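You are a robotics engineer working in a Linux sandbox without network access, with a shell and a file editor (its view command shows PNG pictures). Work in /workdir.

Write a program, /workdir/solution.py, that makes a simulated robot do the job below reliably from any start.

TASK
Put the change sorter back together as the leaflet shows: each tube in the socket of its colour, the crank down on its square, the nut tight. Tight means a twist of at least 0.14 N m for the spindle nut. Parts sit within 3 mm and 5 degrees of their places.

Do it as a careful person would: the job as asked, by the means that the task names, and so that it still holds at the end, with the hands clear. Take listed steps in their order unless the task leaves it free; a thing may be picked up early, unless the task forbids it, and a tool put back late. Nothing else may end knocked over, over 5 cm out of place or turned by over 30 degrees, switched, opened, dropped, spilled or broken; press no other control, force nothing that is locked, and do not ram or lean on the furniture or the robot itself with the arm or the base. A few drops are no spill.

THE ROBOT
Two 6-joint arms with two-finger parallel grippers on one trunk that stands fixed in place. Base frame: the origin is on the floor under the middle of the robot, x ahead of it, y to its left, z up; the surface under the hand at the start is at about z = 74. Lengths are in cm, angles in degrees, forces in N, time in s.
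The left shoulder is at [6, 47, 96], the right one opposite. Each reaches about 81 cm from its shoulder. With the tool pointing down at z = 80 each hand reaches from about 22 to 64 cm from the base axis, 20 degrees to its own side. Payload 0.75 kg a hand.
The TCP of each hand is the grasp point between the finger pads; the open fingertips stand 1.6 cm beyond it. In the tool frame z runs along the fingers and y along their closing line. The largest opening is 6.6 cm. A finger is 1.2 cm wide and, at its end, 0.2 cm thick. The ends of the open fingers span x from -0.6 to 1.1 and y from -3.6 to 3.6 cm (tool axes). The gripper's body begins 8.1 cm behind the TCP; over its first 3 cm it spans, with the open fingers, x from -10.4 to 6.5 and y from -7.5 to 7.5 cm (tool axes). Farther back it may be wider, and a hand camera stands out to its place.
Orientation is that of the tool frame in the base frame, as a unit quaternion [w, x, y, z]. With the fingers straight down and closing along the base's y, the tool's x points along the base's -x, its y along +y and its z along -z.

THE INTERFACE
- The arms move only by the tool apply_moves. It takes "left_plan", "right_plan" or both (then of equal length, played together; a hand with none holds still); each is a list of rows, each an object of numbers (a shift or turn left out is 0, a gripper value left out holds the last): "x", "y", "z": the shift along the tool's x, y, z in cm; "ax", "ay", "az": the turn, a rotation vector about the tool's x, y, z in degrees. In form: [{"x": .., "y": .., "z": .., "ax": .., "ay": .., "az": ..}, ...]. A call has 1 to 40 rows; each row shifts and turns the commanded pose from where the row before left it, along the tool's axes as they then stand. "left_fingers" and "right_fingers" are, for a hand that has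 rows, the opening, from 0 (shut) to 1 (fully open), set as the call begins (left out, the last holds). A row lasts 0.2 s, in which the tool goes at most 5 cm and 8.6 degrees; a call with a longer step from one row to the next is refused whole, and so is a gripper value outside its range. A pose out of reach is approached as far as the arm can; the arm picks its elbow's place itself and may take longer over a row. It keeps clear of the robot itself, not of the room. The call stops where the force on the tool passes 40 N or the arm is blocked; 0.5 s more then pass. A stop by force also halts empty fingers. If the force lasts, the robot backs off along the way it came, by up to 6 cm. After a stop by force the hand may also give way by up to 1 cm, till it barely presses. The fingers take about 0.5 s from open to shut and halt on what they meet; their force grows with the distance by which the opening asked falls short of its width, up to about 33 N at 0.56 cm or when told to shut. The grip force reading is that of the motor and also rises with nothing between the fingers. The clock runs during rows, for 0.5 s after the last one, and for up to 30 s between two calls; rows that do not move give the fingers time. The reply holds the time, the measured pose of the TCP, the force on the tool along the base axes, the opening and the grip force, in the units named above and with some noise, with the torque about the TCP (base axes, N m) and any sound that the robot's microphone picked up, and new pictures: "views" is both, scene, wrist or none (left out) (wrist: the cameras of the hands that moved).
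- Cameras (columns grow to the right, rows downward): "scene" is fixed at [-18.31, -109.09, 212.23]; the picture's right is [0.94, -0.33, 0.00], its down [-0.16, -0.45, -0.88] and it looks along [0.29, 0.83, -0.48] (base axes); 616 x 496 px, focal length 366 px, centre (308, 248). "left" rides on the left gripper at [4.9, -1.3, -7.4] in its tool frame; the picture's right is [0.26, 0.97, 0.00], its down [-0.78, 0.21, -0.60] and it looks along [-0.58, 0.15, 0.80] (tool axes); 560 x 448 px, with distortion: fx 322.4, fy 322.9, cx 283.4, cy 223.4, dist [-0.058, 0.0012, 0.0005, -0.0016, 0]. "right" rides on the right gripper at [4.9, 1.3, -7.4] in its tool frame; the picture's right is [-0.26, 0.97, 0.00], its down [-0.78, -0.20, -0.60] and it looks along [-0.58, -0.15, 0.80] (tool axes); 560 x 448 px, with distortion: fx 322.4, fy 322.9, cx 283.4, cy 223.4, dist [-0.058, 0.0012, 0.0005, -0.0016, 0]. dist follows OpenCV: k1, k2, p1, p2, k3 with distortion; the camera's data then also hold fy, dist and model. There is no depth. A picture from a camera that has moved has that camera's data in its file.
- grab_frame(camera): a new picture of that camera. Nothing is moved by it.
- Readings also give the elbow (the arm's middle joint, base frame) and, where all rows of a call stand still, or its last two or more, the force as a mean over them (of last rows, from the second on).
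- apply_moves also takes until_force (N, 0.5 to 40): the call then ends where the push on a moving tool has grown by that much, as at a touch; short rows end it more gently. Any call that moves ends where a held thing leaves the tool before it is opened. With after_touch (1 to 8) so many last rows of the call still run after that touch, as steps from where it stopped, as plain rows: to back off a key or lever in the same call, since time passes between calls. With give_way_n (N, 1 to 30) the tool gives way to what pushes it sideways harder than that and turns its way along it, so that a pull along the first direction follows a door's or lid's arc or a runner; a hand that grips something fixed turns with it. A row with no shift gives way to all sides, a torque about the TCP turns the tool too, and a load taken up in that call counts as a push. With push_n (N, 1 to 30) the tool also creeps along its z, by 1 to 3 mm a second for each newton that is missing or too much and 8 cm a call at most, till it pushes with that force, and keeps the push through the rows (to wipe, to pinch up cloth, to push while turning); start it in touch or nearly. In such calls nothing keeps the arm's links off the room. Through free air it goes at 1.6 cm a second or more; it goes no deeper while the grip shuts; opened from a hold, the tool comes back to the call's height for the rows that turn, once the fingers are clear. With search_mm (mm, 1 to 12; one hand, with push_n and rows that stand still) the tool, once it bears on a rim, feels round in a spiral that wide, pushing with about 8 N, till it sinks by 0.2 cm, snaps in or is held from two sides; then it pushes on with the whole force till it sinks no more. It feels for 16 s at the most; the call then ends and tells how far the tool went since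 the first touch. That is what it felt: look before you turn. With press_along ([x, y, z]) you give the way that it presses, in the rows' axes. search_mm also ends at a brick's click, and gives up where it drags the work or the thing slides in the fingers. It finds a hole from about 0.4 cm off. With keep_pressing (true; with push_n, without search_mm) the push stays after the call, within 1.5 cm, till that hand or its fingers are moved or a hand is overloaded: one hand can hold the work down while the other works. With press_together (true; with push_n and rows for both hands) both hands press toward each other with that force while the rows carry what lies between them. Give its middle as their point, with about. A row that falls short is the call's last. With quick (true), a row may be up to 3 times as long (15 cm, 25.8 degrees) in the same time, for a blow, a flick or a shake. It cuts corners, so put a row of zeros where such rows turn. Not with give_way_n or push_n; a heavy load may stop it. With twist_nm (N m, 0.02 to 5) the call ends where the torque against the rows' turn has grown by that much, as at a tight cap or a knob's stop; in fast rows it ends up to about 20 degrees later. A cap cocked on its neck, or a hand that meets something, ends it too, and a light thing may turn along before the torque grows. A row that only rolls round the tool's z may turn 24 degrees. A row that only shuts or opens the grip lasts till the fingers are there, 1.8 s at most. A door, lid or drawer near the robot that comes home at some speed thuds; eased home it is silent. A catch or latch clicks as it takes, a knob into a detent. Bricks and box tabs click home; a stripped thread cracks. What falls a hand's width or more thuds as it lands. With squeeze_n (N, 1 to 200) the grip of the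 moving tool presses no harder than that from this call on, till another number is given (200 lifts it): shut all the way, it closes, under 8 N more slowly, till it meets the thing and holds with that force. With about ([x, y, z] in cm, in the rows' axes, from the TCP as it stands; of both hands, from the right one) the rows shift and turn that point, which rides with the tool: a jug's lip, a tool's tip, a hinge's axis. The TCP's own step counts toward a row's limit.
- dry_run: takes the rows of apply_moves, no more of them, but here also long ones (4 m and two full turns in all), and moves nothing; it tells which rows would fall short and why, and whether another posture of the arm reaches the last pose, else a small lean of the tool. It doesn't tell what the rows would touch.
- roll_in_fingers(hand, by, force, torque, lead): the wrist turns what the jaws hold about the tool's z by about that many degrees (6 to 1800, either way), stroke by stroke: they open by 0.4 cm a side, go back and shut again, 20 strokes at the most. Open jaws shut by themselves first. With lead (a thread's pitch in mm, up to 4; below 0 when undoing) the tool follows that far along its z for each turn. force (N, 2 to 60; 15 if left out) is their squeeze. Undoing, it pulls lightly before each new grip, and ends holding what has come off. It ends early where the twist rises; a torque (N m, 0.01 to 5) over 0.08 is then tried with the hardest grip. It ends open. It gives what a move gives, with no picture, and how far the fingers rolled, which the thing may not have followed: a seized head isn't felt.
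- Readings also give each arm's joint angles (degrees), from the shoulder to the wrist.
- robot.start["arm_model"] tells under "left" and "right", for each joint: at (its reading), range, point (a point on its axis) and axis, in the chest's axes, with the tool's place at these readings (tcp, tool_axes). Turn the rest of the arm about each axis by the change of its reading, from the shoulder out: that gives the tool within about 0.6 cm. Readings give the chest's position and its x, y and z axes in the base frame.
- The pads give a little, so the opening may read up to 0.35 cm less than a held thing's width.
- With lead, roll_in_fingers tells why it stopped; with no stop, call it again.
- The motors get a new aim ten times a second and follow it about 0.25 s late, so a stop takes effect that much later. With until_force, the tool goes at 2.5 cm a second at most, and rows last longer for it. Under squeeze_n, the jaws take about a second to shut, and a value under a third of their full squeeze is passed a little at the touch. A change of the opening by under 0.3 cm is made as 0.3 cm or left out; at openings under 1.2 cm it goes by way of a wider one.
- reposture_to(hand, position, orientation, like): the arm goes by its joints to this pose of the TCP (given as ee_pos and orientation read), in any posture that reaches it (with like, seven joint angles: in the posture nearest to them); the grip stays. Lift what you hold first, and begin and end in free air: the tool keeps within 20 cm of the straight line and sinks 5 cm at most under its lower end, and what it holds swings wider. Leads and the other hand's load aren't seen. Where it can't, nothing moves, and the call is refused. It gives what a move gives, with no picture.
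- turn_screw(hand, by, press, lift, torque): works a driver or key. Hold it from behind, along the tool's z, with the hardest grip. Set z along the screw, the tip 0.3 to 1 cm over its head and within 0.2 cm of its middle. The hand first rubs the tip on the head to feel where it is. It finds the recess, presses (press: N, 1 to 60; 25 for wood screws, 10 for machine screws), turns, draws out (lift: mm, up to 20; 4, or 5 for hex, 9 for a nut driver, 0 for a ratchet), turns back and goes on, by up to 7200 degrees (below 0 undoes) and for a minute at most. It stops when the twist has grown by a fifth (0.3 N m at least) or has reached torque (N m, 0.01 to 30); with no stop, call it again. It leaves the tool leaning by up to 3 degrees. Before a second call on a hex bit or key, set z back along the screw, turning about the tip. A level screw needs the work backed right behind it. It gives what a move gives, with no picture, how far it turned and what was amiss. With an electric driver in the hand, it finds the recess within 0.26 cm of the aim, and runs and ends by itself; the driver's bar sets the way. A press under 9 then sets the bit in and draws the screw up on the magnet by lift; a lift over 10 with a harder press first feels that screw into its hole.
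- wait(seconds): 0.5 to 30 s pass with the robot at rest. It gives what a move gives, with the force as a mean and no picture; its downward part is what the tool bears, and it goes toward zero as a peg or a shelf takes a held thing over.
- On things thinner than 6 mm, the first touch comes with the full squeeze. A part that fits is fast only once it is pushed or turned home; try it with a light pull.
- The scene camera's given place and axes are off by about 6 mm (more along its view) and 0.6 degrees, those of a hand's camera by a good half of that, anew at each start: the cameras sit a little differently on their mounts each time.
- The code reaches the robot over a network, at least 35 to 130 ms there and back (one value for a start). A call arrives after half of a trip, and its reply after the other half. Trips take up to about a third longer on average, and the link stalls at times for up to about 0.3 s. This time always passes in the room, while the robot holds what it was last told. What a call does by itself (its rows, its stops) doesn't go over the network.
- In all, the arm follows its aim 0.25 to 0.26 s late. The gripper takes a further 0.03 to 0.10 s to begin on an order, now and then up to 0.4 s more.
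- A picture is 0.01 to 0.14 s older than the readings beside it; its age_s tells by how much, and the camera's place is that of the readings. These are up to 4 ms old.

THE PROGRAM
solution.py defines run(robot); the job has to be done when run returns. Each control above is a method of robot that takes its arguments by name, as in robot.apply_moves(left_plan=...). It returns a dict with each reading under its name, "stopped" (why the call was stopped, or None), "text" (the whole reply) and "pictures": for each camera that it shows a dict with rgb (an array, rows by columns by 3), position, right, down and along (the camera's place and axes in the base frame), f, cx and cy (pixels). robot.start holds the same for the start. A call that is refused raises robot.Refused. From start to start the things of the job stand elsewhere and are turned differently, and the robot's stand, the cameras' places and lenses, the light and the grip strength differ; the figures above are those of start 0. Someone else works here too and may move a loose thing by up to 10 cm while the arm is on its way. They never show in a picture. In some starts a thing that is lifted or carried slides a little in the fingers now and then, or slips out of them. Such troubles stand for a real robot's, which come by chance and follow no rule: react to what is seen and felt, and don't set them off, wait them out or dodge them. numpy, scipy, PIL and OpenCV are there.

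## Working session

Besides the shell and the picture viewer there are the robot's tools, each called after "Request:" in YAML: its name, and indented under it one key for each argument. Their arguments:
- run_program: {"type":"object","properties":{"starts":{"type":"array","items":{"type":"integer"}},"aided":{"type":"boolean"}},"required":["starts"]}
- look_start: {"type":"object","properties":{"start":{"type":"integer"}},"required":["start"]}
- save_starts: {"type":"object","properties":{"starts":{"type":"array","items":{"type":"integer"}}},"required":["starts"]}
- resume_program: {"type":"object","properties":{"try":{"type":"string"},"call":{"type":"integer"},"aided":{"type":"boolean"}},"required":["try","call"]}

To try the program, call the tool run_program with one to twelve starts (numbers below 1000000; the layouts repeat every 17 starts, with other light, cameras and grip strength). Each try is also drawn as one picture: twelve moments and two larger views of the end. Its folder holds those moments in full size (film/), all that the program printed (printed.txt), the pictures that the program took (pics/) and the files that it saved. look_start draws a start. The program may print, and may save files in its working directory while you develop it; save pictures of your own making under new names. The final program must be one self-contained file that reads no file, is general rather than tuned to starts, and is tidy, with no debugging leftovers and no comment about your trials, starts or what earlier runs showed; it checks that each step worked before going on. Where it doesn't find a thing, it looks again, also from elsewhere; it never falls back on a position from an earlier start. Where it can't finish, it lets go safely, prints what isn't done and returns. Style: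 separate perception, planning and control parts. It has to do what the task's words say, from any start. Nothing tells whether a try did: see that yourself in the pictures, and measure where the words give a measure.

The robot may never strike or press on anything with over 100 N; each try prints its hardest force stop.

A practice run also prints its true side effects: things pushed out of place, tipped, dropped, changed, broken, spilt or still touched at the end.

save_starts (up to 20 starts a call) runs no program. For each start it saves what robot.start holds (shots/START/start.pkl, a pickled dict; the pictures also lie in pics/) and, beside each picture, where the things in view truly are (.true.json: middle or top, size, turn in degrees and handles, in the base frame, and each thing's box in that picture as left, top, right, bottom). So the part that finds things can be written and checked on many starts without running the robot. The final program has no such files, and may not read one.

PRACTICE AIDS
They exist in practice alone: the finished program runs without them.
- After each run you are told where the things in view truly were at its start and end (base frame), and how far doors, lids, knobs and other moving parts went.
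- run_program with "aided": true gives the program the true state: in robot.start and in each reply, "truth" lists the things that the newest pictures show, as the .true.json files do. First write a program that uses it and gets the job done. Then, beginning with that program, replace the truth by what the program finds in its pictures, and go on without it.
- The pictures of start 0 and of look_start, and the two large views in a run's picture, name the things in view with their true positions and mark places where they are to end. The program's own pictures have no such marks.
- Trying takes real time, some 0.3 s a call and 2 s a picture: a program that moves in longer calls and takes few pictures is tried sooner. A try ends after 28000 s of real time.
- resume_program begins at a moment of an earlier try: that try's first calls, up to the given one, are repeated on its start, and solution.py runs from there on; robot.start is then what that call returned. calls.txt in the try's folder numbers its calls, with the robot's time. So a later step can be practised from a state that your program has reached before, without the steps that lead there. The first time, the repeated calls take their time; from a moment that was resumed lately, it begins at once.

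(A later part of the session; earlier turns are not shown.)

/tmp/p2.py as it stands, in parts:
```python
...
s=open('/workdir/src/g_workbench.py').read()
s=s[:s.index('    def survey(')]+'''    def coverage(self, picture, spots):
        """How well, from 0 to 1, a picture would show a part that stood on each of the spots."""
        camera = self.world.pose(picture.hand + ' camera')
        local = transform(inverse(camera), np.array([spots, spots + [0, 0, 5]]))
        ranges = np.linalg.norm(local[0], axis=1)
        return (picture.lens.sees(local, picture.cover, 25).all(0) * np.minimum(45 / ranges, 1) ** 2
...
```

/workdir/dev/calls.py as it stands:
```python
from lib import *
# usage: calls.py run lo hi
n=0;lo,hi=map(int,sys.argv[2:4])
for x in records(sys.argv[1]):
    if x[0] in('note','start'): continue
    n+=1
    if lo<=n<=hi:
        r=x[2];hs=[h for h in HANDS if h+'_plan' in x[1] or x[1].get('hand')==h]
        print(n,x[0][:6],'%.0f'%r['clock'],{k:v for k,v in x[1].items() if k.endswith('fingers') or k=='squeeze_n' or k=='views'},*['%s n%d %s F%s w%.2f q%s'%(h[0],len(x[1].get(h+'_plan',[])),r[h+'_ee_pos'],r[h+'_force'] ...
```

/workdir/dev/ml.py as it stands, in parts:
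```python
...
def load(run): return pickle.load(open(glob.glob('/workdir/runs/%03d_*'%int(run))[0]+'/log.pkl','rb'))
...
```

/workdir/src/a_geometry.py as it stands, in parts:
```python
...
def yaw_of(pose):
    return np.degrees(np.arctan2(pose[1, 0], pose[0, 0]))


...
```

```bash
cd /workdir; for a in "56 108 119" "61 116 126" "81 128 139" "68 18 33"; do set -- $a; echo "=== $1"; awk -v a=$2 -v b=$3 '$1>=a && $1<=b' runs/035_start$1/log.txt | cut -c1-140; python3 dev/calls.py 035_start$1 $(($3-7)) $3 | cut -c1-220; done
```

```text
=== 56
115  275 grip shield 0.32 0.40 [-0.03 0.00 -0.01 | -0.0 0.1 0.0]
117  278 trouble the left arm was stopped (stopped in row 6 (left hand): the held thing left the tool; the commanded pose is now the measure
118  278 lose shield
112 apply_ 271 {} l n4 [46.23, 19.45, 82.88] F[-1.9, 0.2, -0.7] w3.17 q[-24.  33.  91. -32.  54. 107.]  []
113 apply_ 272 {} l n3 [46.41, 19.43, 82.95] F[-0.3, -0.5, -0.8] w3.17 q[-24.  33.  91. -32.  54. 107.]  []
114 apply_ 274 {} l n5 [46.28, 19.15, 82.07] F[-2.7, 1.4, 0.4] w3.17 q[-25.  34.  91. -32.  53. 107.]  []
115 apply_ 275 {'left_fingers': 0.0, 'squeeze_n': 200} l n3 [46.42, 19.11, 82.09] F[1.2, 0.6, -0.5] w0.32 q[-25.  34.  91. -32.  53. 107.]  []
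116 apply_ 277 {} l n6 [46.42, 19.09, 86.1] F[1.2, -1.2, -0.6] w0.00 q[-25.  30.  89. -30.  58. 103.] stopped in row 6 (left hand): the held thing left the tool;  []
117 repost 278 {} l n0 [46.3, 19.12, 86.08] F[-4.3, 1.2, -0.6] w0.00 q[-25.  30.  89. -30.  58. 103.]  []
118 apply_ 278 {} l n1 [46.32, 19.12, 86.1] F[-2.9, 1.1, -0.4] w0.00 q[-25.  30.  89. -30.  58. 103.]  []
119 apply_ 280 {'left_fingers': 0.15151515151515152} l n3 [46.41, 19.09, 86.11] F[0.8, -0.2, -0.5] w1.00 q[-25.  30.  89. -30.  58. 103.]  []
=== 61
119  286 grip shield 0.32 0.40 [-0.07 -0.00 -0.04 | 0.0 -0.0 -0.0]
121  288 station shield base left 1.58 0.00
124  297 trouble the left arm was stopped (stopped in row 6 (left hand): the held thing left the tool; the commanded pose is now the measure
125  298 lose shield
119 apply_ 286 {'left_fingers': 0.0, 'squeeze_n': 200} l n3 [54.2, 21.51, 82.22] F[-1.9, 0.1, -1.0] w0.32 q[-20.  39.  82. -30.  48.  83.]  []
120 apply_ 287 {} l n6 [54.19, 21.55, 86.15] F[-1.3, -0.9, -0.9] w0.32 q[-20.  35.  80. -28.  53.  80.]  []
121 apply_ 288 {'views': 'wrist'} l n1 [54.19, 21.55, 86.16] F[-0.4, -0.4, -1.1] w0.32 q[-20.  35.  80. -28.  53.  80.]  []
122 apply_ 294 {} r n24 [24.36, -48.03, 108.06] F[-1.6, 0.4, 0.0] w3.07 q[ -4. -34. 117.   1.  96.  -5.]  []
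123 apply_ 297 {} l n21 [54.16, 21.55, 93.1] F[-0.1, -1.1, -3.0] w0.00 q[-20.  30.  75. -25.  63.  75.] stopped in row 6 (left hand): the held thing left the tool;  []
124 repost 297 {} l n0 [54.14, 21.56, 93.1] F[0.0, -0.4, 0.2] w0.00 q[-20.  30.  75. -25.  63.  75.]  []
125 apply_ 298 {} l n1 [54.19, 21.55, 93.02] F[1.4, -1.2, -0.6] w0.00 q[-20.  30.  75. -25.  62.  75.]  []
126 apply_ 299 {'left_fingers': 0.15151515151515152} l n3 [54.12, 21.58, 93.02] F[1.0, -0.4, 0.3] w1.01 q[-20.  30.  75. -25.  62.  75.]  []
=== 81
135  332 grip shield 0.29 0.40 [0.01 0.00 -0.05 | -0.0 -0.2 -0.0]
137  334 trouble the left arm was stopped (stopped in row 6 (left hand): the held thing left the tool; the commanded pose is now the measure
138  335 lose shield
132 apply_ 328 {} l n4 [56.56, 30.05, 82.78] F[-1.2, 0.5, -0.6] w3.08 q[-15.  43.  70. -11.  65.  93.]  []
133 apply_ 329 {} l n3 [56.77, 30.01, 82.86] F[-1.3, -0.2, -0.6] w3.08 q[-15.  43.  70. -11.  65.  93.]  []
134 apply_ 330 {} l n5 [56.65, 29.79, 81.83] F[1.5, -0.6, -1.1] w3.08 q[-15.  43.  71. -11.  63.  93.]  []
135 apply_ 332 {'left_fingers': 0.0, 'squeeze_n': 200} l n3 [56.67, 29.78, 81.84] F[1.1, -0.3, -0.5] w0.29 q[-15.  43.  71. -11.  63.  93.]  []
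136 apply_ 334 {} l n6 [56.78, 29.81, 85.96] F[-2.0, 0.5, -1.3] w0.00 q[-15.  40.  68. -10.  69.  92.] stopped in row 6 (left hand): the held thing left the tool;  []
137 repost 334 {} l n0 [56.73, 29.82, 85.96] F[-2.6, 1.8, -0.4] w0.00 q[-15.  40.  68. -10.  69.  92.]  []
138 apply_ 335 {} l n1 [56.81, 29.8, 85.97] F[1.3, 0.2, -0.1] w0.00 q[-15.  40.  68. -10.  68.  92.]  []
139 apply_ 337 {'left_fingers': 0.15151515151515152} l n3 [56.82, 29.8, 85.96] F[-1.4, 0.7, -0.2] w0.99 q[-15.  40.  68. -10.  68.  92.]  []
=== 68
 24   63 grip quarter tube 2.81 2.91 [0.08 0.00 -0.08 | -0.0 0.2 0.0]
 26   66 station quarter tube base left 0.59 0.00
 31   82 trouble the left arm was stopped (stopped in row 9 (left hand): the held thing left the tool; the commanded pose is now the measure
 32   83 lose quarter tube
26 apply_ 66 {'views': 'wrist'} l n1 [66.42, 26.7, 85.33] F[2.2, -0.7, -1.5] w2.81 q[-19.  52.  49.   1.  58.  -5.]  []
27 apply_ 71 {} l n19 [41.46, 19.47, 95.94] F[1.3, -0.2, 0.2] w2.81 q[-31.  12.  97. -19.  60.  60.]  []
28 apply_ 77 {'right_fingers': 1.0} r n22 [44.75, 7.84, 89.64] F[3.5, 3.3, -1.4] w6.60 q[41. 54. 66. 95. 52. 62.]  []
29 apply_ 78 {'views': 'wrist'} l n1 [41.45, 19.46, 95.96] F[1.1, -0.3, -0.5] w2.81 q[-31.  12.  97. -19.  60.  60.]  []
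30 apply_ 82 {} l n9 [41.34, 19.31, 85.66] F[1.4, -0.5, 0.5] w0.00 q[-31.  20. 106. -24.  44.  67.] stopped in row 9 (left hand): the held thing left the tool;  []
31 repost 82 {} l n0 [41.37, 19.3, 85.67] F[-1.2, 0.5, 0.3] w0.00 q[-31.  20. 106. -24.  43.  67.]  []
32 apply_ 83 {} l n1 [41.39, 19.3, 85.67] F[-0.4, -0.3, 0.0] w0.00 q[-31.  20. 106. -24.  43.  67.]  []
33 apply_ 85 {'left_fingers': 0.15151515151515152} l n3 [41.39, 19.29, 85.68] F[0.1, -0.2, -0.8] w1.00 q[-31.  20. 106. -24.  43.  67.]  []
```

```bash
cd /workdir && cat dev/v2.py; sed -n '/^12[5-9]/p;/^1[3-4][0-9]/p' runs/035_start61/looks.txt | cut -c1-170; echo; sed -n '/^ 3[0-9]/p;/^ [4-5][0-9]/p' runs/035_start68/looks.txt | cut -c1-170
```

```text
from lib import *
# usage: v2.py run n1 n2 ... : pictures of the looks at these calls, with the world overlaid
run=sys.argv[1];ims=[];lab=[]
for n in sys.argv[2:]:
    raw=n.endswith('r');n=int(n.rstrip('r'))
    j,p=load_job(run,n)
    for pic in p: ims.append(overlay(pic,[],1.4) if raw else overlay_world(j.world,pic,1.4));lab.append('%d %s'%(n,pic.hand))
montage(ims,2,labels=lab)
131 l:base 0.83/0.63/0.84 l:stan 1.00/0.48/0.62 l:quar 0.71/0.68/0.78 l:dime 0.62/0.62/0.91 l:nick 0.69/0.59/0.57 l:penn 0.69/0.65/0.55 l:rail 1.00/0.72/0.80
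133 l:base 0.22/0.60/0.98 l:stan 1.00/0.51/0.71 l:rail 1.00/0.72/0.77
135 l:stan 1.00/0.45/0.66 l:rail 0.91/0.65/0.79
138 r:base 0.42/0.49/0.96 r:bowl 1.00/0.74/0.97 r:quar 0.72/0.80/0.95 r:nick 0.16/0.44/0.89 r:nut 0.68/0.68/0.99 r:cran 0.30/0.48/0.60
140 r:base 0.39/0.58/0.99 r:bowl 1.00/0.79/0.98 r:disc 1.00/0.72/0.97 r:quar 0.62/0.80/0.95 r:nut 1.00/0.76/1.00 r:cran 1.00/0.74/1.00
142 r:base 0.27/0.57/0.98 r:bowl 0.79/0.80/0.98 r:disc 1.00/0.73/0.96 r:quar 0.38/0.84/0.92 r:nick 0.74/0.74/0.98 r:penn 0.32/0.76/0.95 r:nut 1.00/0.71/1.00 r:cran 0.52/0
145 l:base 0.20/0.56/0.99 l:stan 1.00/0.54/0.64 l:rail 1.00/0.70/0.74
147 l:stan 0.55/0.42/0.69! l:rail 0.73/0.60/0.68
149 l:base 0.38/0.58/0.99 l:stan 1.00/0.49/0.68 l:dime 0.49/0.59/0.91 l:rail 1.00/0.71/0.77

 40 l:base 0.93/0.57/0.91 l:stan 0.92/0.49/0.98 l:dime 1.00/0.66/0.93 l:nick 0.44/0.77/0.99 l:penn 1.00/0.54/0.78 l:shie 0.67/0.67/0.87 l:rail 0.91/0.51/0.94
 42 l:base 0.76/0.59/0.95 l:bowl 1.00/0.70/0.99 l:stan 0.88/0.48/0.93 l:dime 0.13/0.95/1.00 l:nick 0.92/0.65/0.92 l:penn 1.00/0.58/0.89 l:shie 0.95/0.67/0.98
 44 l:base 1.00/0.58/0.93 l:bowl 0.65/0.65/0.97 l:stan 0.85/0.47/0.95 l:dime 0.45/0.74/1.00 l:nick 0.80/0.51/0.89 l:penn 1.00/0.42/1.00 l:shie 0.95/0.66/1.00 l:rail 1.00/
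 47 r:disc 1.00/0.76/0.97 r:cran 1.00/0.78/1.00
 49 r:bowl 1.00/0.77/0.98 r:disc 1.00/0.77/0.98 r:nut 1.00/0.76/1.00 r:cran 1.00/0.72/1.00
 51 r:bowl 0.20/0.82/1.00 r:disc 0.46/0.75/0.98 r:nut 1.00/0.79/1.00 r:cran 1.00/0.76/1.00
 54 l:base 0.75/0.59/0.88 l:stan 0.82/0.47/0.97 l:dime 1.00/0.53/0.98 l:nick 1.00/0.58/0.99 l:penn 1.00/0.52/1.00 l:shie 0.76/0.66/0.99 l:rail 1.00/0.79/0.99
 56 l:base 0.77/0.59/0.87 l:stan 1.00/0.46/0.97 l:dime 1.00/0.44/1.00 l:nick 1.00/0.55/0.99 l:penn 1.00/0.50/1.00 l:shie 0.96/0.69/0.99 l:rail 1.00/0.79/1.00
 58 l:base 0.89/0.58/0.96 l:bowl 1.00/0.71/0.98 l:disc 0.83/0.70/1.00 l:nick 1.00/0.64/0.90 l:penn 1.00/0.55/0.84 l:rail 0.59/0.75/0.99
```

```bash
cd /workdir/dev && python3 v2.py 035_start61 131r 133r 145r 149r && cp ../v/a.png ../v/b.png && python3 v2.py 035_start68 40r 44r 54r 56r
```

```text
(no output)
```

View /workdir/v/b.png

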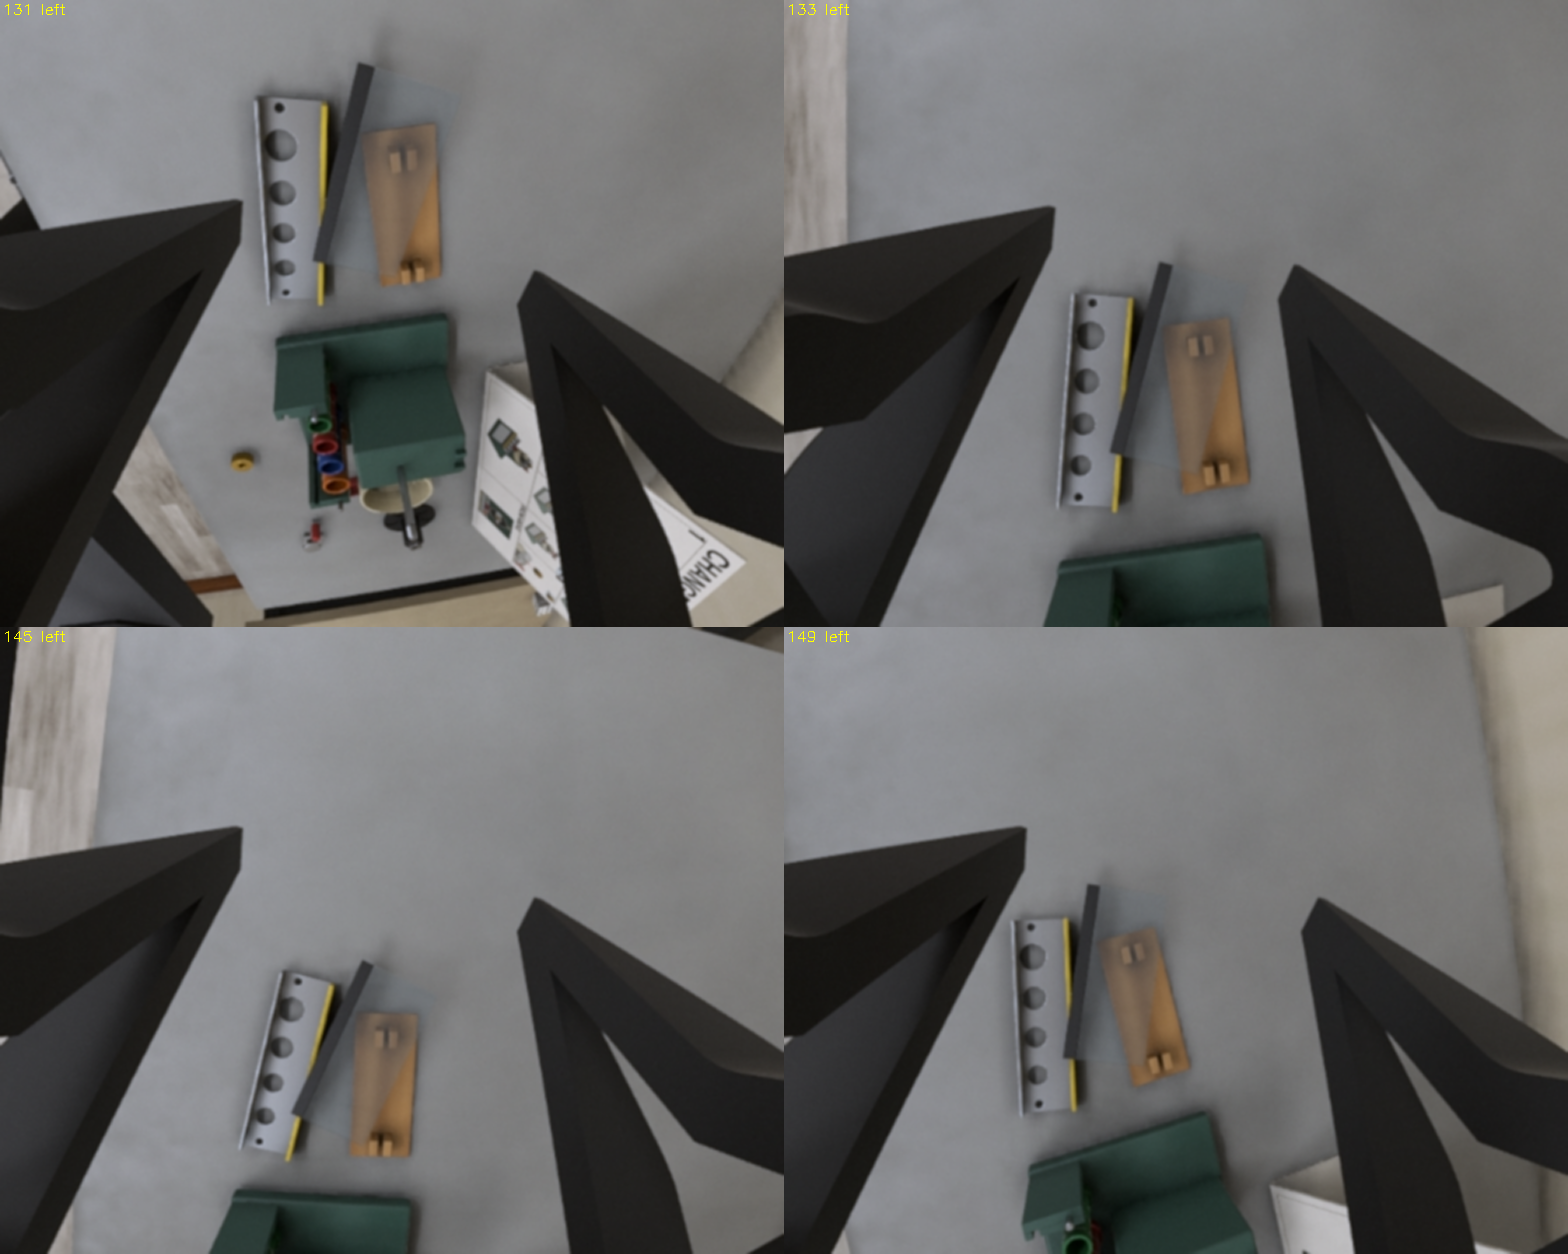

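View /workdir/v/a.png

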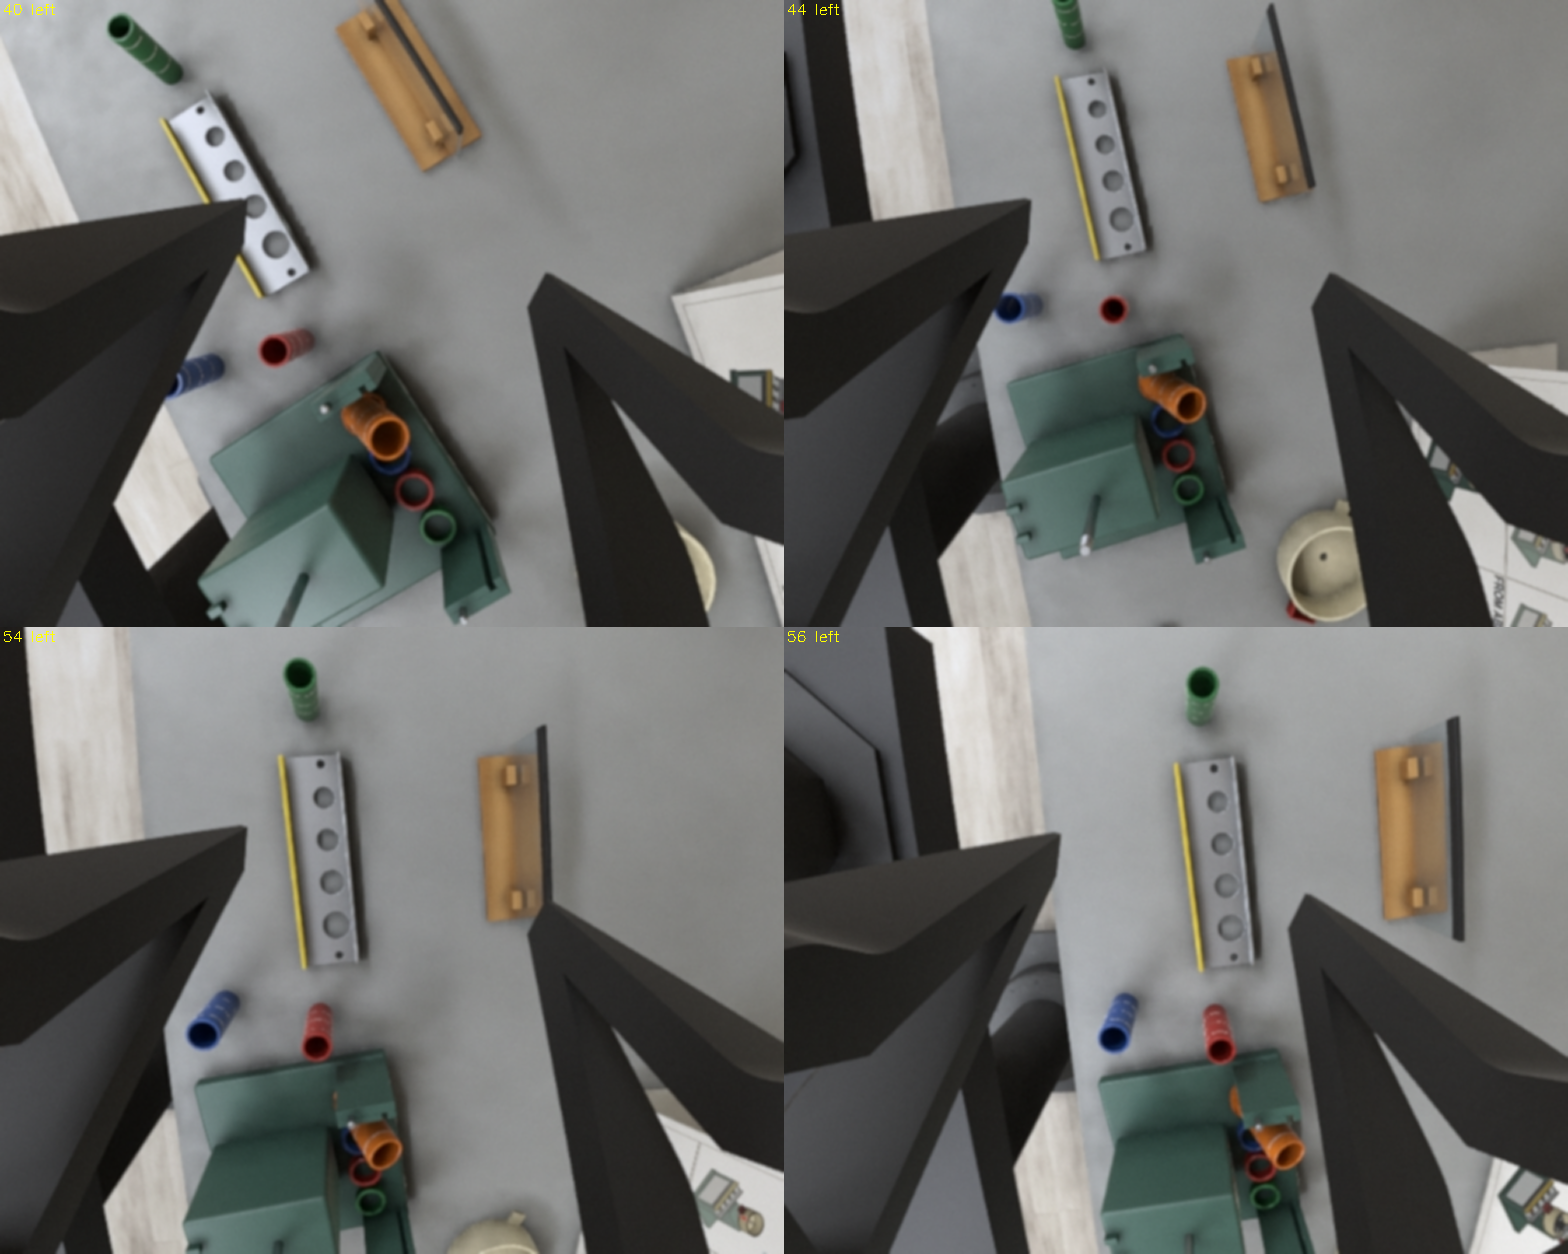

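```bash
cd /workdir && awk '$1>=155' runs/035_start70/log.txt | grep -v -E "aimed|lower|home|CHECKPOINT hover" | cut -c1-150; cat runs/035_start70/printed.txt
```

```text
155  337 released rail True [-0.04 -0.02 0.05 | 0.4 -0.2 0.0] True
155  337 CHECKPOINT done rail
155  337 pick bowl right 0.97 lean 0 tip 0 base
162  352 grip bowl 0.23 0.34 [-0.12 0.00 -0.18 | -0.0 -0.4 -0.0]
164  355 trouble the right arm was stopped (stopped in row 7 (right hand): the held thing left the tool; the commanded pose is now the measured one)
166  356 lose bowl
171  370 pick bowl right 0.97 lean 0 tip 0 base
178  382 grip bowl 0.21 0.34 [-0.01 -0.00 0.06 | 0.0 -0.0 -0.0]
180  384 station bowl base right 0.67 0.00
189  406 landed bowl 0 [0.07 0.07 6.64 | 0.1 -0.3 0.2] -0.61 True
197  418 landed bowl 0 [0.05 -0.00 0.25 | -0.1 0.2 -0.1] -0.44 True
201  424 released bowl True [0.04 -0.03 -0.02 | -0.6 0.4 -0.1] True
201  424 CHECKPOINT done bowl
201  424 pick disc right 1.27 lean 10 tip 0 base
208  444 grip disc 3.20 3.05 [-0.00 0.00 -0.03 | -0.0 0.1 0.0]
210  446 station disc base right 0.82 0.00
217  462 landed disc 0 [-0.05 -0.04 6.73 | 0.0 -0.2 0.0] -0.09 False
222  469 landed disc 1 [-0.03 0.01 6.41 | -0.0 -0.1 0.1] -0.41 True
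230  483 released disc True [-0.04 -0.02 0.09 | 0.1 -0.3 -0.2] True
230  483 CHECKPOINT done disc
230  483 pick crank right 2.49 lean 10 tip 0 disc
237  497 grip crank 3.13 3.20 [-0.04 0.00 0.02 | -0.0 -0.3 -0.0]
239  500 station crank disc right 2.04 0.00
248  524 landed crank 0 [0.06 -0.02 0.14 | -0.2 -0.1 0.1] -0.66 True
252  530 released crank True [0.05 0.01 0.01 | 0.2 -0.3 0.4] True
252  530 CHECKPOINT done crank
252  530 pick nut right 9.65 lean 10 tip 0 base
256  560 trouble the nut is not where it was
258  561 pick nut right 9.63 lean 10 tip 0 base
260  586 trouble the nut is not where it was
262  588 lose nut
265  600 pick nut right 9.71 lean 10 tip 0 base
272  636 grip nut 2.69 2.80 [-0.16 -0.00 -0.02 | 0.0 -0.3 -0.0]
274  638 station nut base right 9.39 155
283  664 landed nut 0 [-0.00 0.03 -0.00 | 0.1 -0.8 0.1] -0.43 True
288  678 pulled [-0.02 0.00 -0.06 | -0.9 0.5 -155.4]
292  684 released nut True [0.03 -0.02 -0.11 | 0.2 0.6 -0.0] True
292  684 station nut base right 8.89 180
307  739 strokes True 0.53 []
317  772 strokes True 0.42 []
327  805 strokes True 0.29 []
338  840 strokes True 0.19 []
349  873 strokes True 0.07 []
360  907 strokes False -0.03 []
373  931 twists 15 0.19 0.08
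374  932 twists 15 0.10 0.08
375  934 twists 15 0.15 0.02
376  935 twists 15 0.15 0.06
377  937 twists 15 0.26 0.04
378  938 twists 15 0.05 0.03
379  940 twists 15 0.16 0.05
380  942 twists 15 0.18 0.06
383  950 strokes False -0.04 [0.26]
386  955 twists 24 0.24 0.08
387  956 twists 24 -0.07 0.08
388  958 twists 24 0.19 0.02
389  959 twists 24 0.20 0.06
390  961 twists 24 0.28 0.04
393  967 strokes False -0.04 [0.26 0.28]
396  972 twists 24 0.23 0.08
397  973 twists 24 0.02 0.08
398  975 twists 24 0.16 0.02
399  976 twists 24 0.26 0.06
400  978 twists 24 0.26 0.04
401  980 twists 24 -0.01 0.03
406  990 strokes False -0.08 [0.26 0.28 0.26]
408  993 missed nut 0.00
413 1000 missed nut 0.00
418 1008 missed nut 0.00
421 1011 trouble the fingers miss the nut
425 1017 pick nut right 9.76 lean 10 tip 0 base
432 1061 grip nut 2.62 2.80 [-0.11 0.00 0.04 | -0.0 -0.1 0.0]
434 1064 station nut base right 8.13 155
442 1085 trouble in seat the right arm was stopped (stopped in row 9 (right hand): the held thing left the tool; the commanded pose is now the measure
445 1089 released nut True [0.02 -0.03 -0.60 | -0.0 0.0 0.0] True
445 1089 station nut base right 8.74 180
452 1116 missed nut 0.00
457 1125 missed nut 0.00
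462 1134 missed nut 0.00
465 1137 trouble the fingers miss the nut
469 1143 pick nut right 9.63 lean 10 tip 0 base
477 1187 grip nut 2.62 2.80 [-0.03 -0.00 -0.09 | 0.0 -0.2 -0.0]
479 1190 station nut base right 9.20 165
487 1212 trouble in seat the right arm was stopped (stopped in row 8 (right hand): the held thing left the tool; the commanded pose is now the measure
490 1216 released nut True [-0.02 -0.00 -0.81 | 0.0 -0.5 0.0] True
490 1216 station nut base right 8.94 180
500 1253 strokes False -0.04 []
513 1278 twists 15 0.02 0.05
514 1280 twists 15 0.11 0.04
515 1282 twists 15 0.11 0.05
520 1290 strokes False -0.04 [0.11]
523 1295 twists 24 0.03 0.05
524 1296 twists 24 0.14 0.04
525 1298 twists 24 0.02 0.05
530 1306 strokes False -0.06 [0.11 0.14]
533 1312 twists 24 0.06 0.05
534 1314 twists 24 0.09 0.04
535 1315 twists 24 -0.01 0.05
540 1324 strokes False -0.07 [0.11 0.14 0.09]
543 1328 twists 200 0.07 0.05
544 1330 twists 200 0.19 0.04
545 1331 twists 200 0.14 0.05
550 1339 strokes False -0.07 [0.11 0.14 0.09 0.19]
553 1343 twists 200 0.08 0.05
554 1345 twists 200 0.15 0.04
555 1346 twists 200 0.14 0.05
560 1354 strokes False -0.06 [0.11 0.14 0.09 0.19 0.15]
563 1359 twists 200 0.10 0.05
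564 1360 twists 200 0.15 0.04
569 1368 strokes False -0.05 [0.11 0.14 0.09 | 10.9 8.6 8.6]
572 1372 twists 200 0.06 0.05
573 1374 twists 200 0.22 0.04
574 1375 twists 200 0.34 0.05
577 1380 strokes False -0.04 [0.11 0.14 0.09 0.19 0.15 0.15 0.34]
578 1383 CHECKPOINT done nut
586 1411 UNDONE ['rail', 'crank']
```

```bash
cd /workdir && awk '$1>=160 && $1<=265' runs/035_start54/log.txt | cut -c1-150; for s in 58 72; do echo == $s; grep -B8 -A8 "disc jams" runs/035_start$s/log.txt | cut -c1-150; done; echo == 59;  grep -B3 -A3 "missed the shield" runs/035_start59/log.txt | cut -c1-150
```

```text
161  373 released rail True [-0.04 -0.04 0.06 | 0.8 0.1 -0.2] True
161  373 CHECKPOINT done rail
161  373 pick bowl right 5.36 lean 50 tip 0 base
164  385 trouble the bowl is not where it was
166  387 lose bowl
169  399 pick bowl right 5.35 lean 50 tip 0 base
176  414 grip bowl 0.51 0.34 [-0.11 -0.00 -0.03 | 0.0 0.2 -0.0]
178  416 station bowl base right 1.77 0.00
183  432 CHECKPOINT hover bowl
184  433 aimed bowl [0.06 -0.08 7.67 | -0.2 -0.0 -0.1]
186  436 landed bowl 0 [0.31 -0.37 7.47 | 4.5 2.8 -0.5] 0.22 False
190  442 aimed bowl [0.10 0.06 7.80 | -0.0 -0.1 -0.3]
192  446 landed bowl 1 [0.05 0.29 7.60 | 1.6 1.0 -0.7] 0.35 False
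196  451 aimed bowl [0.01 0.10 7.75 | 0.1 -0.1 -0.5]
198  455 landed bowl 2 [-0.15 0.40 7.63 | 0.8 1.1 -0.6] 0.38 False
201  459 aimed bowl [-0.10 -0.09 7.74 | -0.0 -0.2 0.5]
203  462 landed bowl 3 [-0.28 0.05 7.61 | 0.5 0.9 0.4] 0.36 False
206  466 aimed bowl [0.06 -0.11 7.67 | 0.2 0.1 3.4]
208  470 landed bowl 4 [-0.11 0.04 7.59 | 0.7 1.1 3.5] 0.34 False
211  474 aimed bowl [-0.12 -0.23 7.77 | 0.1 -0.2 -0.6]
213  477 landed bowl 5 [-0.33 0.02 7.62 | 0.6 1.2 -0.6] 0.37 False
216  481 aimed bowl [0.19 0.16 7.84 | 0.2 0.2 -2.2]
218  484 landed bowl 6 [0.04 0.35 7.59 | 0.9 0.7 -2.2] 0.34 False
222  490 aimed bowl [0.11 -0.05 7.94 | 0.2 0.1 -1.4]
224  493 landed bowl 7 [0.18 -0.12 6.29 | -0.8 -0.4 -1.6] -0.96 True
226  497 lower bowl [-0.01 -0.06 3.64 | -0.2 0.1 0.3]
228  500 lower bowl [-0.04 0.03 1.60 | 0.6 0.5 0.6]
229  502 aimed bowl [-0.02 0.01 1.13 | 0.1 0.0 2.1]
231  505 landed bowl 0 [-0.02 0.06 0.93 | 1.6 0.8 0.3] 0.24 False
234  509 aimed bowl [0.02 -0.02 1.23 | -0.1 0.1 -2.0]
236  513 landed bowl 1 [-0.03 0.05 0.91 | 1.4 0.5 0.3] 0.22 False
240  518 aimed bowl [0.02 0.06 1.09 | -0.0 0.0 1.7]
242  522 landed bowl 2 [0.01 0.09 0.37 | 1.0 0.8 -0.3] -0.32 False
246  527 aimed bowl [0.12 -0.10 1.26 | 0.2 0.2 -1.8]
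248  531 landed bowl 3 [0.10 0.05 0.33 | 1.5 1.2 0.0] -0.36 False
251  535 aimed bowl [0.15 -0.10 1.22 | 0.2 0.3 2.9]
253  538 landed bowl 4 [0.14 -0.00 0.17 | 1.0 0.8 1.0] -0.52 True
254  540 home bowl [0.06 -0.00 0.09 | 0.4 -0.3 0.3]
257  545 released bowl True [0.07 -0.08 0.02 | 0.2 0.1 -0.3] True
257  545 CHECKPOINT done bowl
257  545 pick disc right 5.99 lean 50 tip 0 base
264  561 grip disc 3.20 3.05 [-0.07 0.00 -0.04 | -0.0 -0.1 -0.0]
== 58
187  415 CHECKPOINT done bowl
187  415 pick disc right 3.10 lean 35 tip 0 base
194  428 grip disc 3.19 3.05 [-0.21 0.00 -0.10 | 0.0 -0.1 -0.0]
196  431 station disc base right 1.26 0.00
201  443 CHECKPOINT hover disc
203  446 aimed disc [-0.04 -0.05 7.11 | -0.2 0.1 -0.0]
205  449 landed disc 0 [-0.05 0.07 5.84 | -1.1 0.6 -0.2] -0.98 True
207  452 lower disc [0.03 0.15 5.64 | -0.5 0.5 -0.1]
207  452 trouble in seat the disc jams
208  454 trouble the disc jams
210  456 station disc base right 1.00 0.00
214  465 CHECKPOINT hover disc
215  466 aimed disc [0.11 -0.01 7.39 | 0.0 -0.0 -0.0]
217  469 landed disc 0 [0.27 0.13 6.86 | 0.3 -0.3 -0.2] 0.04 False
220  474 aimed disc [0.12 0.02 7.29 | -0.0 0.2 -0.1]
222  477 landed disc 1 [0.00 0.03 6.07 | -0.8 0.1 -0.1] -0.75 True
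224  480 lower disc [0.02 0.12 3.74 | 0.4 -0.2 0.2]
226  483 lower disc [0.03 0.01 1.45 | 0.1 0.1 -0.3]
== 72
190  423 pick disc right 2.13 lean 30 tip 0 base
198  438 grip disc 3.12 3.05 [-0.09 0.00 0.03 | -0.0 -0.0 0.0]
200  441 station disc base right 0.88 0.00
204  454 CHECKPOINT hover disc
206  457 aimed disc [-0.01 0.12 7.45 | 0.3 0.1 -0.2]
208  460 landed disc 0 [-0.02 -0.04 6.12 | -0.8 0.3 -0.2] -0.70 True
210  463 lower disc [-0.02 0.18 5.58 | -1.3 0.6 0.0]
212  466 lower disc [0.00 0.18 5.58 | -0.3 0.1 0.1]
212  466 trouble in seat the disc jams
213  469 trouble the disc jams
215  471 station disc base right 0.67 0.00
219  478 CHECKPOINT hover disc
220  480 aimed disc [0.06 -0.02 7.40 | 0.0 -0.2 0.1]
222  483 landed disc 0 [-0.05 -0.00 6.29 | -0.7 0.2 -0.1] -0.53 True
224  487 lower disc [0.01 0.03 3.96 | 0.4 -0.0 -0.1]
226  490 lower disc [0.01 -0.05 1.64 | 0.6 0.0 -0.0]
227  493 home disc [0.00 0.05 0.14 | 0.0 0.1 -0.2]
230  497 released disc True [-0.02 0.02 0.10 | 0.2 0.0 -0.1] True
== 59
105  234 CHECKPOINT done penny tube
105  234 pick shield left 23.34 lean 50 tip 24 base
113  252 grip shield 0.78 0.40 [-0.02 -0.00 0.20 | -0.0 0.0 -0.0]
113  252 trouble the fingers missed the shield
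117  257 pick shield left 23.40 lean 50 tip 24 base
125  270 grip shield 0.33 0.40 [-0.14 0.00 0.04 | -0.0 -0.2 0.0]
127  273 station shield base left 7.21 0.00
```

```bash
cd /workdir/dev && cat > s5.py <<'E'
from lib import *
# base pose in the looks of the nut phase
run=sys.argv[1];lo=int(sys.argv[2])
f=open(glob.glob('/workdir/runs/%s*'%run)[0]+'/rec.pkl','rb');n=0
while True:
    try: x=pickle.load(f)
    except Exception: break
    if x[0]=='note' and x[1]=='look' and x[2]['n']>=lo:
        W=x[2]['state']['world'];B=W['poses'].get('base')
        if B is not None: print(x[2]['n'],B[:2,3].round(2),'yaw %.1f'%yaw_of(B),'disc %.0f'%yaw_of(W['poses']['disc']),' '.join('%s:%.2f/%.2f/%.2f'%(h[0],*s[3:]) for h,nm,s in x[2]['log'] if nm=='base'))
E
python3 s5.py 035_start70 355; python3 calls.py 035_start70 371 408 | cut -c1-150
```

```text
360 [39.5  -5.59] yaw -173.7 disc -136 l:0.48/0.36/0.68
383 [39.5  -5.59] yaw -173.8 disc -136 l:0.48/0.37/0.68
393 [39.5  -5.59] yaw -173.7 disc -136 l:0.48/0.36/0.68
406 [39.52 -5.61] yaw -173.7 disc -136 l:0.47/0.15/0.28
411 [39.6  -5.94] yaw -173.5 disc -136 l:0.47/0.14/0.17
416 [39.69 -6.04] yaw -173.3 disc -136 l:0.49/0.12/0.19
421 [39.69 -6.06] yaw -173.2 disc -136 l:0.47/0.15/0.26
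427 [39.56 -6.1 ] yaw -172.9 disc -136 
429 [39.55 -6.1 ] yaw -172.9 disc -136 
434 [39.55 -6.1 ] yaw -172.9 disc -136 
436 [39.55 -6.1 ] yaw -172.9 disc -136 l:0.50/0.12/0.21 r:0.13/0.11/0.00
438 [39.55 -6.1 ] yaw -172.9 disc -136 l:0.50/0.14/0.25 r:0.14/0.15/0.00
445 [39.61 -6.08] yaw -172.9 disc -136 l:0.49/0.14/0.25 r:0.17/0.11/0.00
447 [39.64 -6.14] yaw -172.9 disc -136 l:0.49/0.14/0.25 r:0.12/0.20/0.00
449 [39.63 -6.15] yaw -172.9 disc -136 l:0.49/0.15/0.25
455 [39.64 -6.16] yaw -172.9 disc -136 l:0.49/0.15/0.25
460 [39.61 -6.14] yaw -172.9 disc -136 l:0.50/0.15/0.25
465 [39.62 -6.16] yaw -172.9 disc -136 l:0.50/0.15/0.25
471 [39.63 -6.16] yaw -172.9 disc -136 r:0.21/0.13/0.14
473 [39.63 -6.16] yaw -172.9 disc -136 r:0.16/0.13/0.06
479 [39.63 -6.16] yaw -172.9 disc -136 r:0.22/0.21/0.00
481 [39.63 -6.16] yaw -172.9 disc -136 l:0.49/0.07/0.20 r:0.12/0.10/0.12
483 [39.63 -6.16] yaw -172.9 disc -136 l:0.46/0.08/0.28 r:0.13/0.11/0.11
490 [39.39 -5.71] yaw -172.9 disc -137 l:0.47/0.10/0.30 r:0.25/0.16/0.19
492 [39.37 -5.66] yaw -172.9 disc -137 l:0.49/0.12/0.25 r:0.12/0.21/0.04
494 [39.36 -5.65] yaw -172.9 disc -137 l:0.49/0.11/0.26
500 [39.38 -5.61] yaw -172.8 disc -137 l:0.50/0.12/0.26
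520 [39.4  -5.62] yaw -172.9 disc -138 l:0.49/0.11/0.26
530 [39.46 -5.54] yaw -172.8 disc -137 l:0.50/0.11/0.26
540 [39.43 -5.54] yaw -172.8 disc -137 l:0.49/0.11/0.26
550 [39.52 -5.5 ] yaw -172.8 disc -138 l:0.49/0.12/0.26
560 [39.62 -5.26] yaw -172.7 disc -138 l:0.48/0.12/0.28
569 [39.61 -5.14] yaw -172.7 disc -137 l:0.50/0.11/0.27
577 [39.62 -5.06] yaw -172.7 disc -137 l:0.49/0.11/0.27
580 [39.62 -5.05] yaw -172.8 disc -137 l:0.51/0.11/0.22
582 [39.59 -5.02] yaw -172.7 disc -137 r:0.55/0.11/0.14
371 apply_ 928 {} r n3 [39.59, -5.51, 94.26] F[-2.2, -3.4, -2.5] w4.21 q[  51.   35.   60.   -1.   81. -132.]  []
372 apply_ 930 {'right_fingers': 0.0, 'squeeze_n': 15} r n3 [39.79, -5.74, 94.29] F[1.8, 0.4, 0.3] w2.69 q[  51.   35.   60.   -1.   81. -132.]  []
373 apply_ 931 {} r n4 [39.85, -5.61, 94.25] F[-3.6, -7.5, 0.7] w2.69 q[  51.   36.   59.   -1.   81. -110.]  []
374 apply_ 932 {} r n5 [39.87, -5.47, 94.3] F[-2.1, -4.0, 0.4] w2.67 q[ 51.  36.  59.  -1.  81. -88.]  []
375 apply_ 934 {} r n5 [39.96, -5.33, 94.31] F[-3.7, -4.7, -0.7] w2.71 q[ 51.  36.  58.  -1.  81. -65.]  []
376 apply_ 935 {} r n4 [40.1, -5.38, 94.31] F[-1.6, -2.7, 0.4] w2.71 q[ 51.  36.  59.  -1.  81. -43.]  []
377 apply_ 937 {} r n5 [40.19, -5.57, 94.34] F[-4.6, -6.2, 0.3] w2.69 q[ 51.  36.  58.  -1.  82. -21.]  []
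378 apply_ 938 {} r n5 [40.35, -5.51, 94.29] F[0.1, -3.3, 0.5] w2.69 q[51. 36. 58. -1. 81.  2.]  []
379 apply_ 940 {} r n5 [40.28, -5.64, 94.27] F[5.6, 3.9, 2.0] w2.71 q[51. 36. 58. -1. 82. 24.]  []
380 apply_ 942 {} r n5 [40.34, -5.73, 94.3] F[3.5, 2.9, -2.7] w2.71 q[50. 36. 59. -1. 81. 47.]  []
381 apply_ 943 {'right_fingers': 0.6363636363636365} r n3 [40.35, -5.6, 94.32] F[5.2, 5.7, 1.0] w4.21 q[50. 36. 59. -0. 81. 47.]  []
382 apply_ 949 {} r n27 [39.57, -5.44, 94.39] F[-3.0, -2.8, -1.0] w4.21 q[  51.   35.   60.   -0.   81. -133.]  []
383 apply_ 950 {'views': 'wrist'} l n1 [30.04, 11.09, 94.42] F[0.0, -0.5, -0.2] w6.60 q[-38.   6. 121. -69.  45.  60.]  []
384 apply_ 952 {} r n3 [39.65, -5.59, 94.41] F[-2.3, -2.9, -1.7] w4.21 q[  51.   35.   60.   -0.   81. -132.]  []
385 apply_ 953 {'right_fingers': 0.0, 'squeeze_n': 24} r n3 [39.9, -5.74, 94.35] F[-1.7, -3.3, 0.4] w2.71 q[  51.   35.   60.   -1.   81. -132.]  []
386 apply_ 955 {} r n4 [39.87, -5.63, 94.33] F[-4.1, -7.7, 0.3] w2.67 q[  51.   36.   59.   -1.   82. -110.]  []
387 apply_ 956 {} r n5 [39.88, -5.5, 94.44] F[-5.9, -6.9, 0.0] w2.67 q[ 51.  36.  59.  -1.  81. -87.]  []
388 apply_ 958 {} r n4 [39.91, -5.27, 94.43] F[-2.4, -3.8, -0.3] w2.71 q[ 51.  36.  59.  -1.  81. -65.]  []
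389 apply_ 959 {} r n5 [40.14, -5.44, 94.39] F[-3.2, -5.2, -0.6] w2.71 q[ 51.  36.  58.  -1.  82. -43.]  []
390 apply_ 961 {} r n5 [40.25, -5.28, 94.41] F[-0.2, -3.3, 0.1] w2.67 q[ 51.  36.  58.  -1.  81. -20.]  []
391 apply_ 962 {'right_fingers': 0.6363636363636365} r n3 [40.21, -5.29, 94.41] F[-0.1, 0.0, -0.2] w4.16 q[ 51.  36.  58.  -0.  81. -20.]  []
392 apply_ 966 {} r n18 [39.57, -5.47, 94.24] F[-2.6, -3.5, -2.4] w4.16 q[  51.   36.   60.   -0.   81. -132.]  []
393 apply_ 967 {'views': 'wrist'} l n1 [30.04, 11.09, 94.42] F[-0.3, -0.1, 0.1] w6.60 q[-38.   6. 121. -69.  45.  60.]  []
394 apply_ 969 {} r n3 [39.82, -5.43, 94.27] F[2.8, 4.9, 0.2] w4.16 q[  51.   35.   60.   -0.   81. -132.]  []
395 apply_ 970 {'right_fingers': 0.0, 'squeeze_n': 24} r n3 [39.88, -5.73, 94.26] F[1.3, -0.2, 0.4] w2.71 q[  51.   35.   60.   -0.   81. -132.]  []
396 apply_ 972 {} r n4 [39.9, -5.64, 94.31] F[-4.2, -6.5, -0.4] w2.67 q[  51.   36.   59.   -1.   81. -110.]  []
397 apply_ 973 {} r n5 [39.91, -5.5, 94.32] F[-4.0, -6.2, 0.3] w2.67 q[ 51.  36.  59.  -1.  82. -88.]  []
398 apply_ 975 {} r n5 [39.95, -5.31, 94.32] F[-6.3, -5.2, 0.0] w2.71 q[ 51.  36.  58.  -1.  82. -65.]  []
399 apply_ 976 {} r n4 [40.04, -5.13, 94.36] F[0.1, -1.3, -3.6] w2.69 q[ 51.  36.  58.  -1.  81. -43.]  []
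400 apply_ 978 {} r n5 [40.69, -5.35, 94.34] F[0.7, -0.6, -0.2] w2.62 q[ 51.  37.  57.  -1.  81. -20.]  []
401 apply_ 980 {} r n4 [40.8, -5.26, 94.74] F[9.5, 9.1, -0.5] w2.12 q[50. 36. 58. -1. 81.  2.]  []
402 apply_ 982 {} r n4 [41.84, -5.56, 94.84] F[5.7, 4.2, -3.0] w0.00 q[50. 36. 57. -1. 80. 25.] stopped in row 4 (right hand): the held thing left the
403 repost 982 {} r n0 [42.4, -5.6, 94.86] F[6.8, 5.7, -0.8] w0.00 q[49. 36. 58. -2. 79. 25.] stopped (right hand): the held thing left the tool; the 
404 apply_ 984 {'right_fingers': 0.6363636363636365} r n3 [41.93, -5.74, 94.83] F[0.8, -0.9, 0.3] w4.23 q[49. 36. 58. -1. 80. 25.]  []
405 apply_ 989 {} r n25 [39.26, -5.8, 94.18] F[-5.0, -4.4, 3.2] w4.35 q[  51.   35.   60.   -1.   82. -132.]  []
406 apply_ 990 {'views': 'wrist'} l n1 [30.04, 11.09, 94.42] F[0.9, 0.9, -1.0] w6.60 q[-38.   6. 121. -69.  45.  60.]  []
407 apply_ 992 {} r n3 [39.48, -5.95, 94.17] F[-7.7, -6.7, 3.0] w4.35 q[  51.   35.   60.   -1.   82. -132.]  []
408 apply_ 993 {'right_fingers': 0.0, 'squeeze_n': 200} r n3 [39.96, -6.15, 94.27] F[-6.2, -8.0, 0.9] w0.00 q[  51.   35.   60.   -1.   81. -132.]  []
```

```bash
cd /workdir && for s in 54 58 59 66 72 74 80; do echo == $s $(grep "station nut base" runs/035_start$s/log.txt | tail -1); grep -E "twists" runs/035_start$s/log.txt | awk '{if($1!=p+1) printf "\n  %s:",$4; printf " %s",$5; p=$1} END{print ""}'; done
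```

```text
== 54 352 806 station nut base left 13.51 100

  15: 0.20 0.13 0.16 0.14 0.24
  24: 0.12 0.16 0.01 0.13 0.29
  24: 0.13 0.15 0.06 0.16 0.29
== 58 281 627 station nut base left 12.49 110

  15: 0.14 0.19 0.09 0.04 0.23
  24: 0.23 0.25 0.01 0.19 0.30
  24: 0.21 0.28
== 59 306 652 station nut base right 17.38 70

  15: 0.10 0.13 0.10
  24: 0.21 -0.05 0.23
  24: 0.17 -0.06 0.21
  200: 0.17 -0.01 0.19
  200: 0.19 -0.04 0.22
  200: 0.16 0.01 0.16
  200: 0.19 -0.05 0.23
== 66 317 713 station nut base left 13.31 105

  15: 0.10 0.10 0.05 0.05 0.20
  24: 0.25 0.10 0.07 0.22 0.31
  24: 0.18 0.08 0.00 0.20 0.31
== 72 285 634 station nut base right 12.38 105

  15: 0.22 0.16 0.13 0.01 0.18
  24: 0.10 0.26 0.30
  24: 0.12 0.23 0.27 0.01 0.17
  200: 0.16 0.27 0.33
== 74 630 1388 station nut base left 27.32 50

  15: 0.09 -0.15 0.08
  24: 0.17 -0.01 0.24
  24: 0.07 0.08 0.29
  200: 0.14 -0.03 0.21
  200: 0.01 -0.08 0.19
  200: 0.05 -0.03 0.26
  200: 0.07 0.05 0.25
== 80 336 730 station nut base left 13.45 105

  15: 0.19 0.17 0.06 0.07 0.18
  24: 0.17 0.25 0.18 0.08 0.23
  24: 0.16 0.29
  200: 0.18 0.33
```

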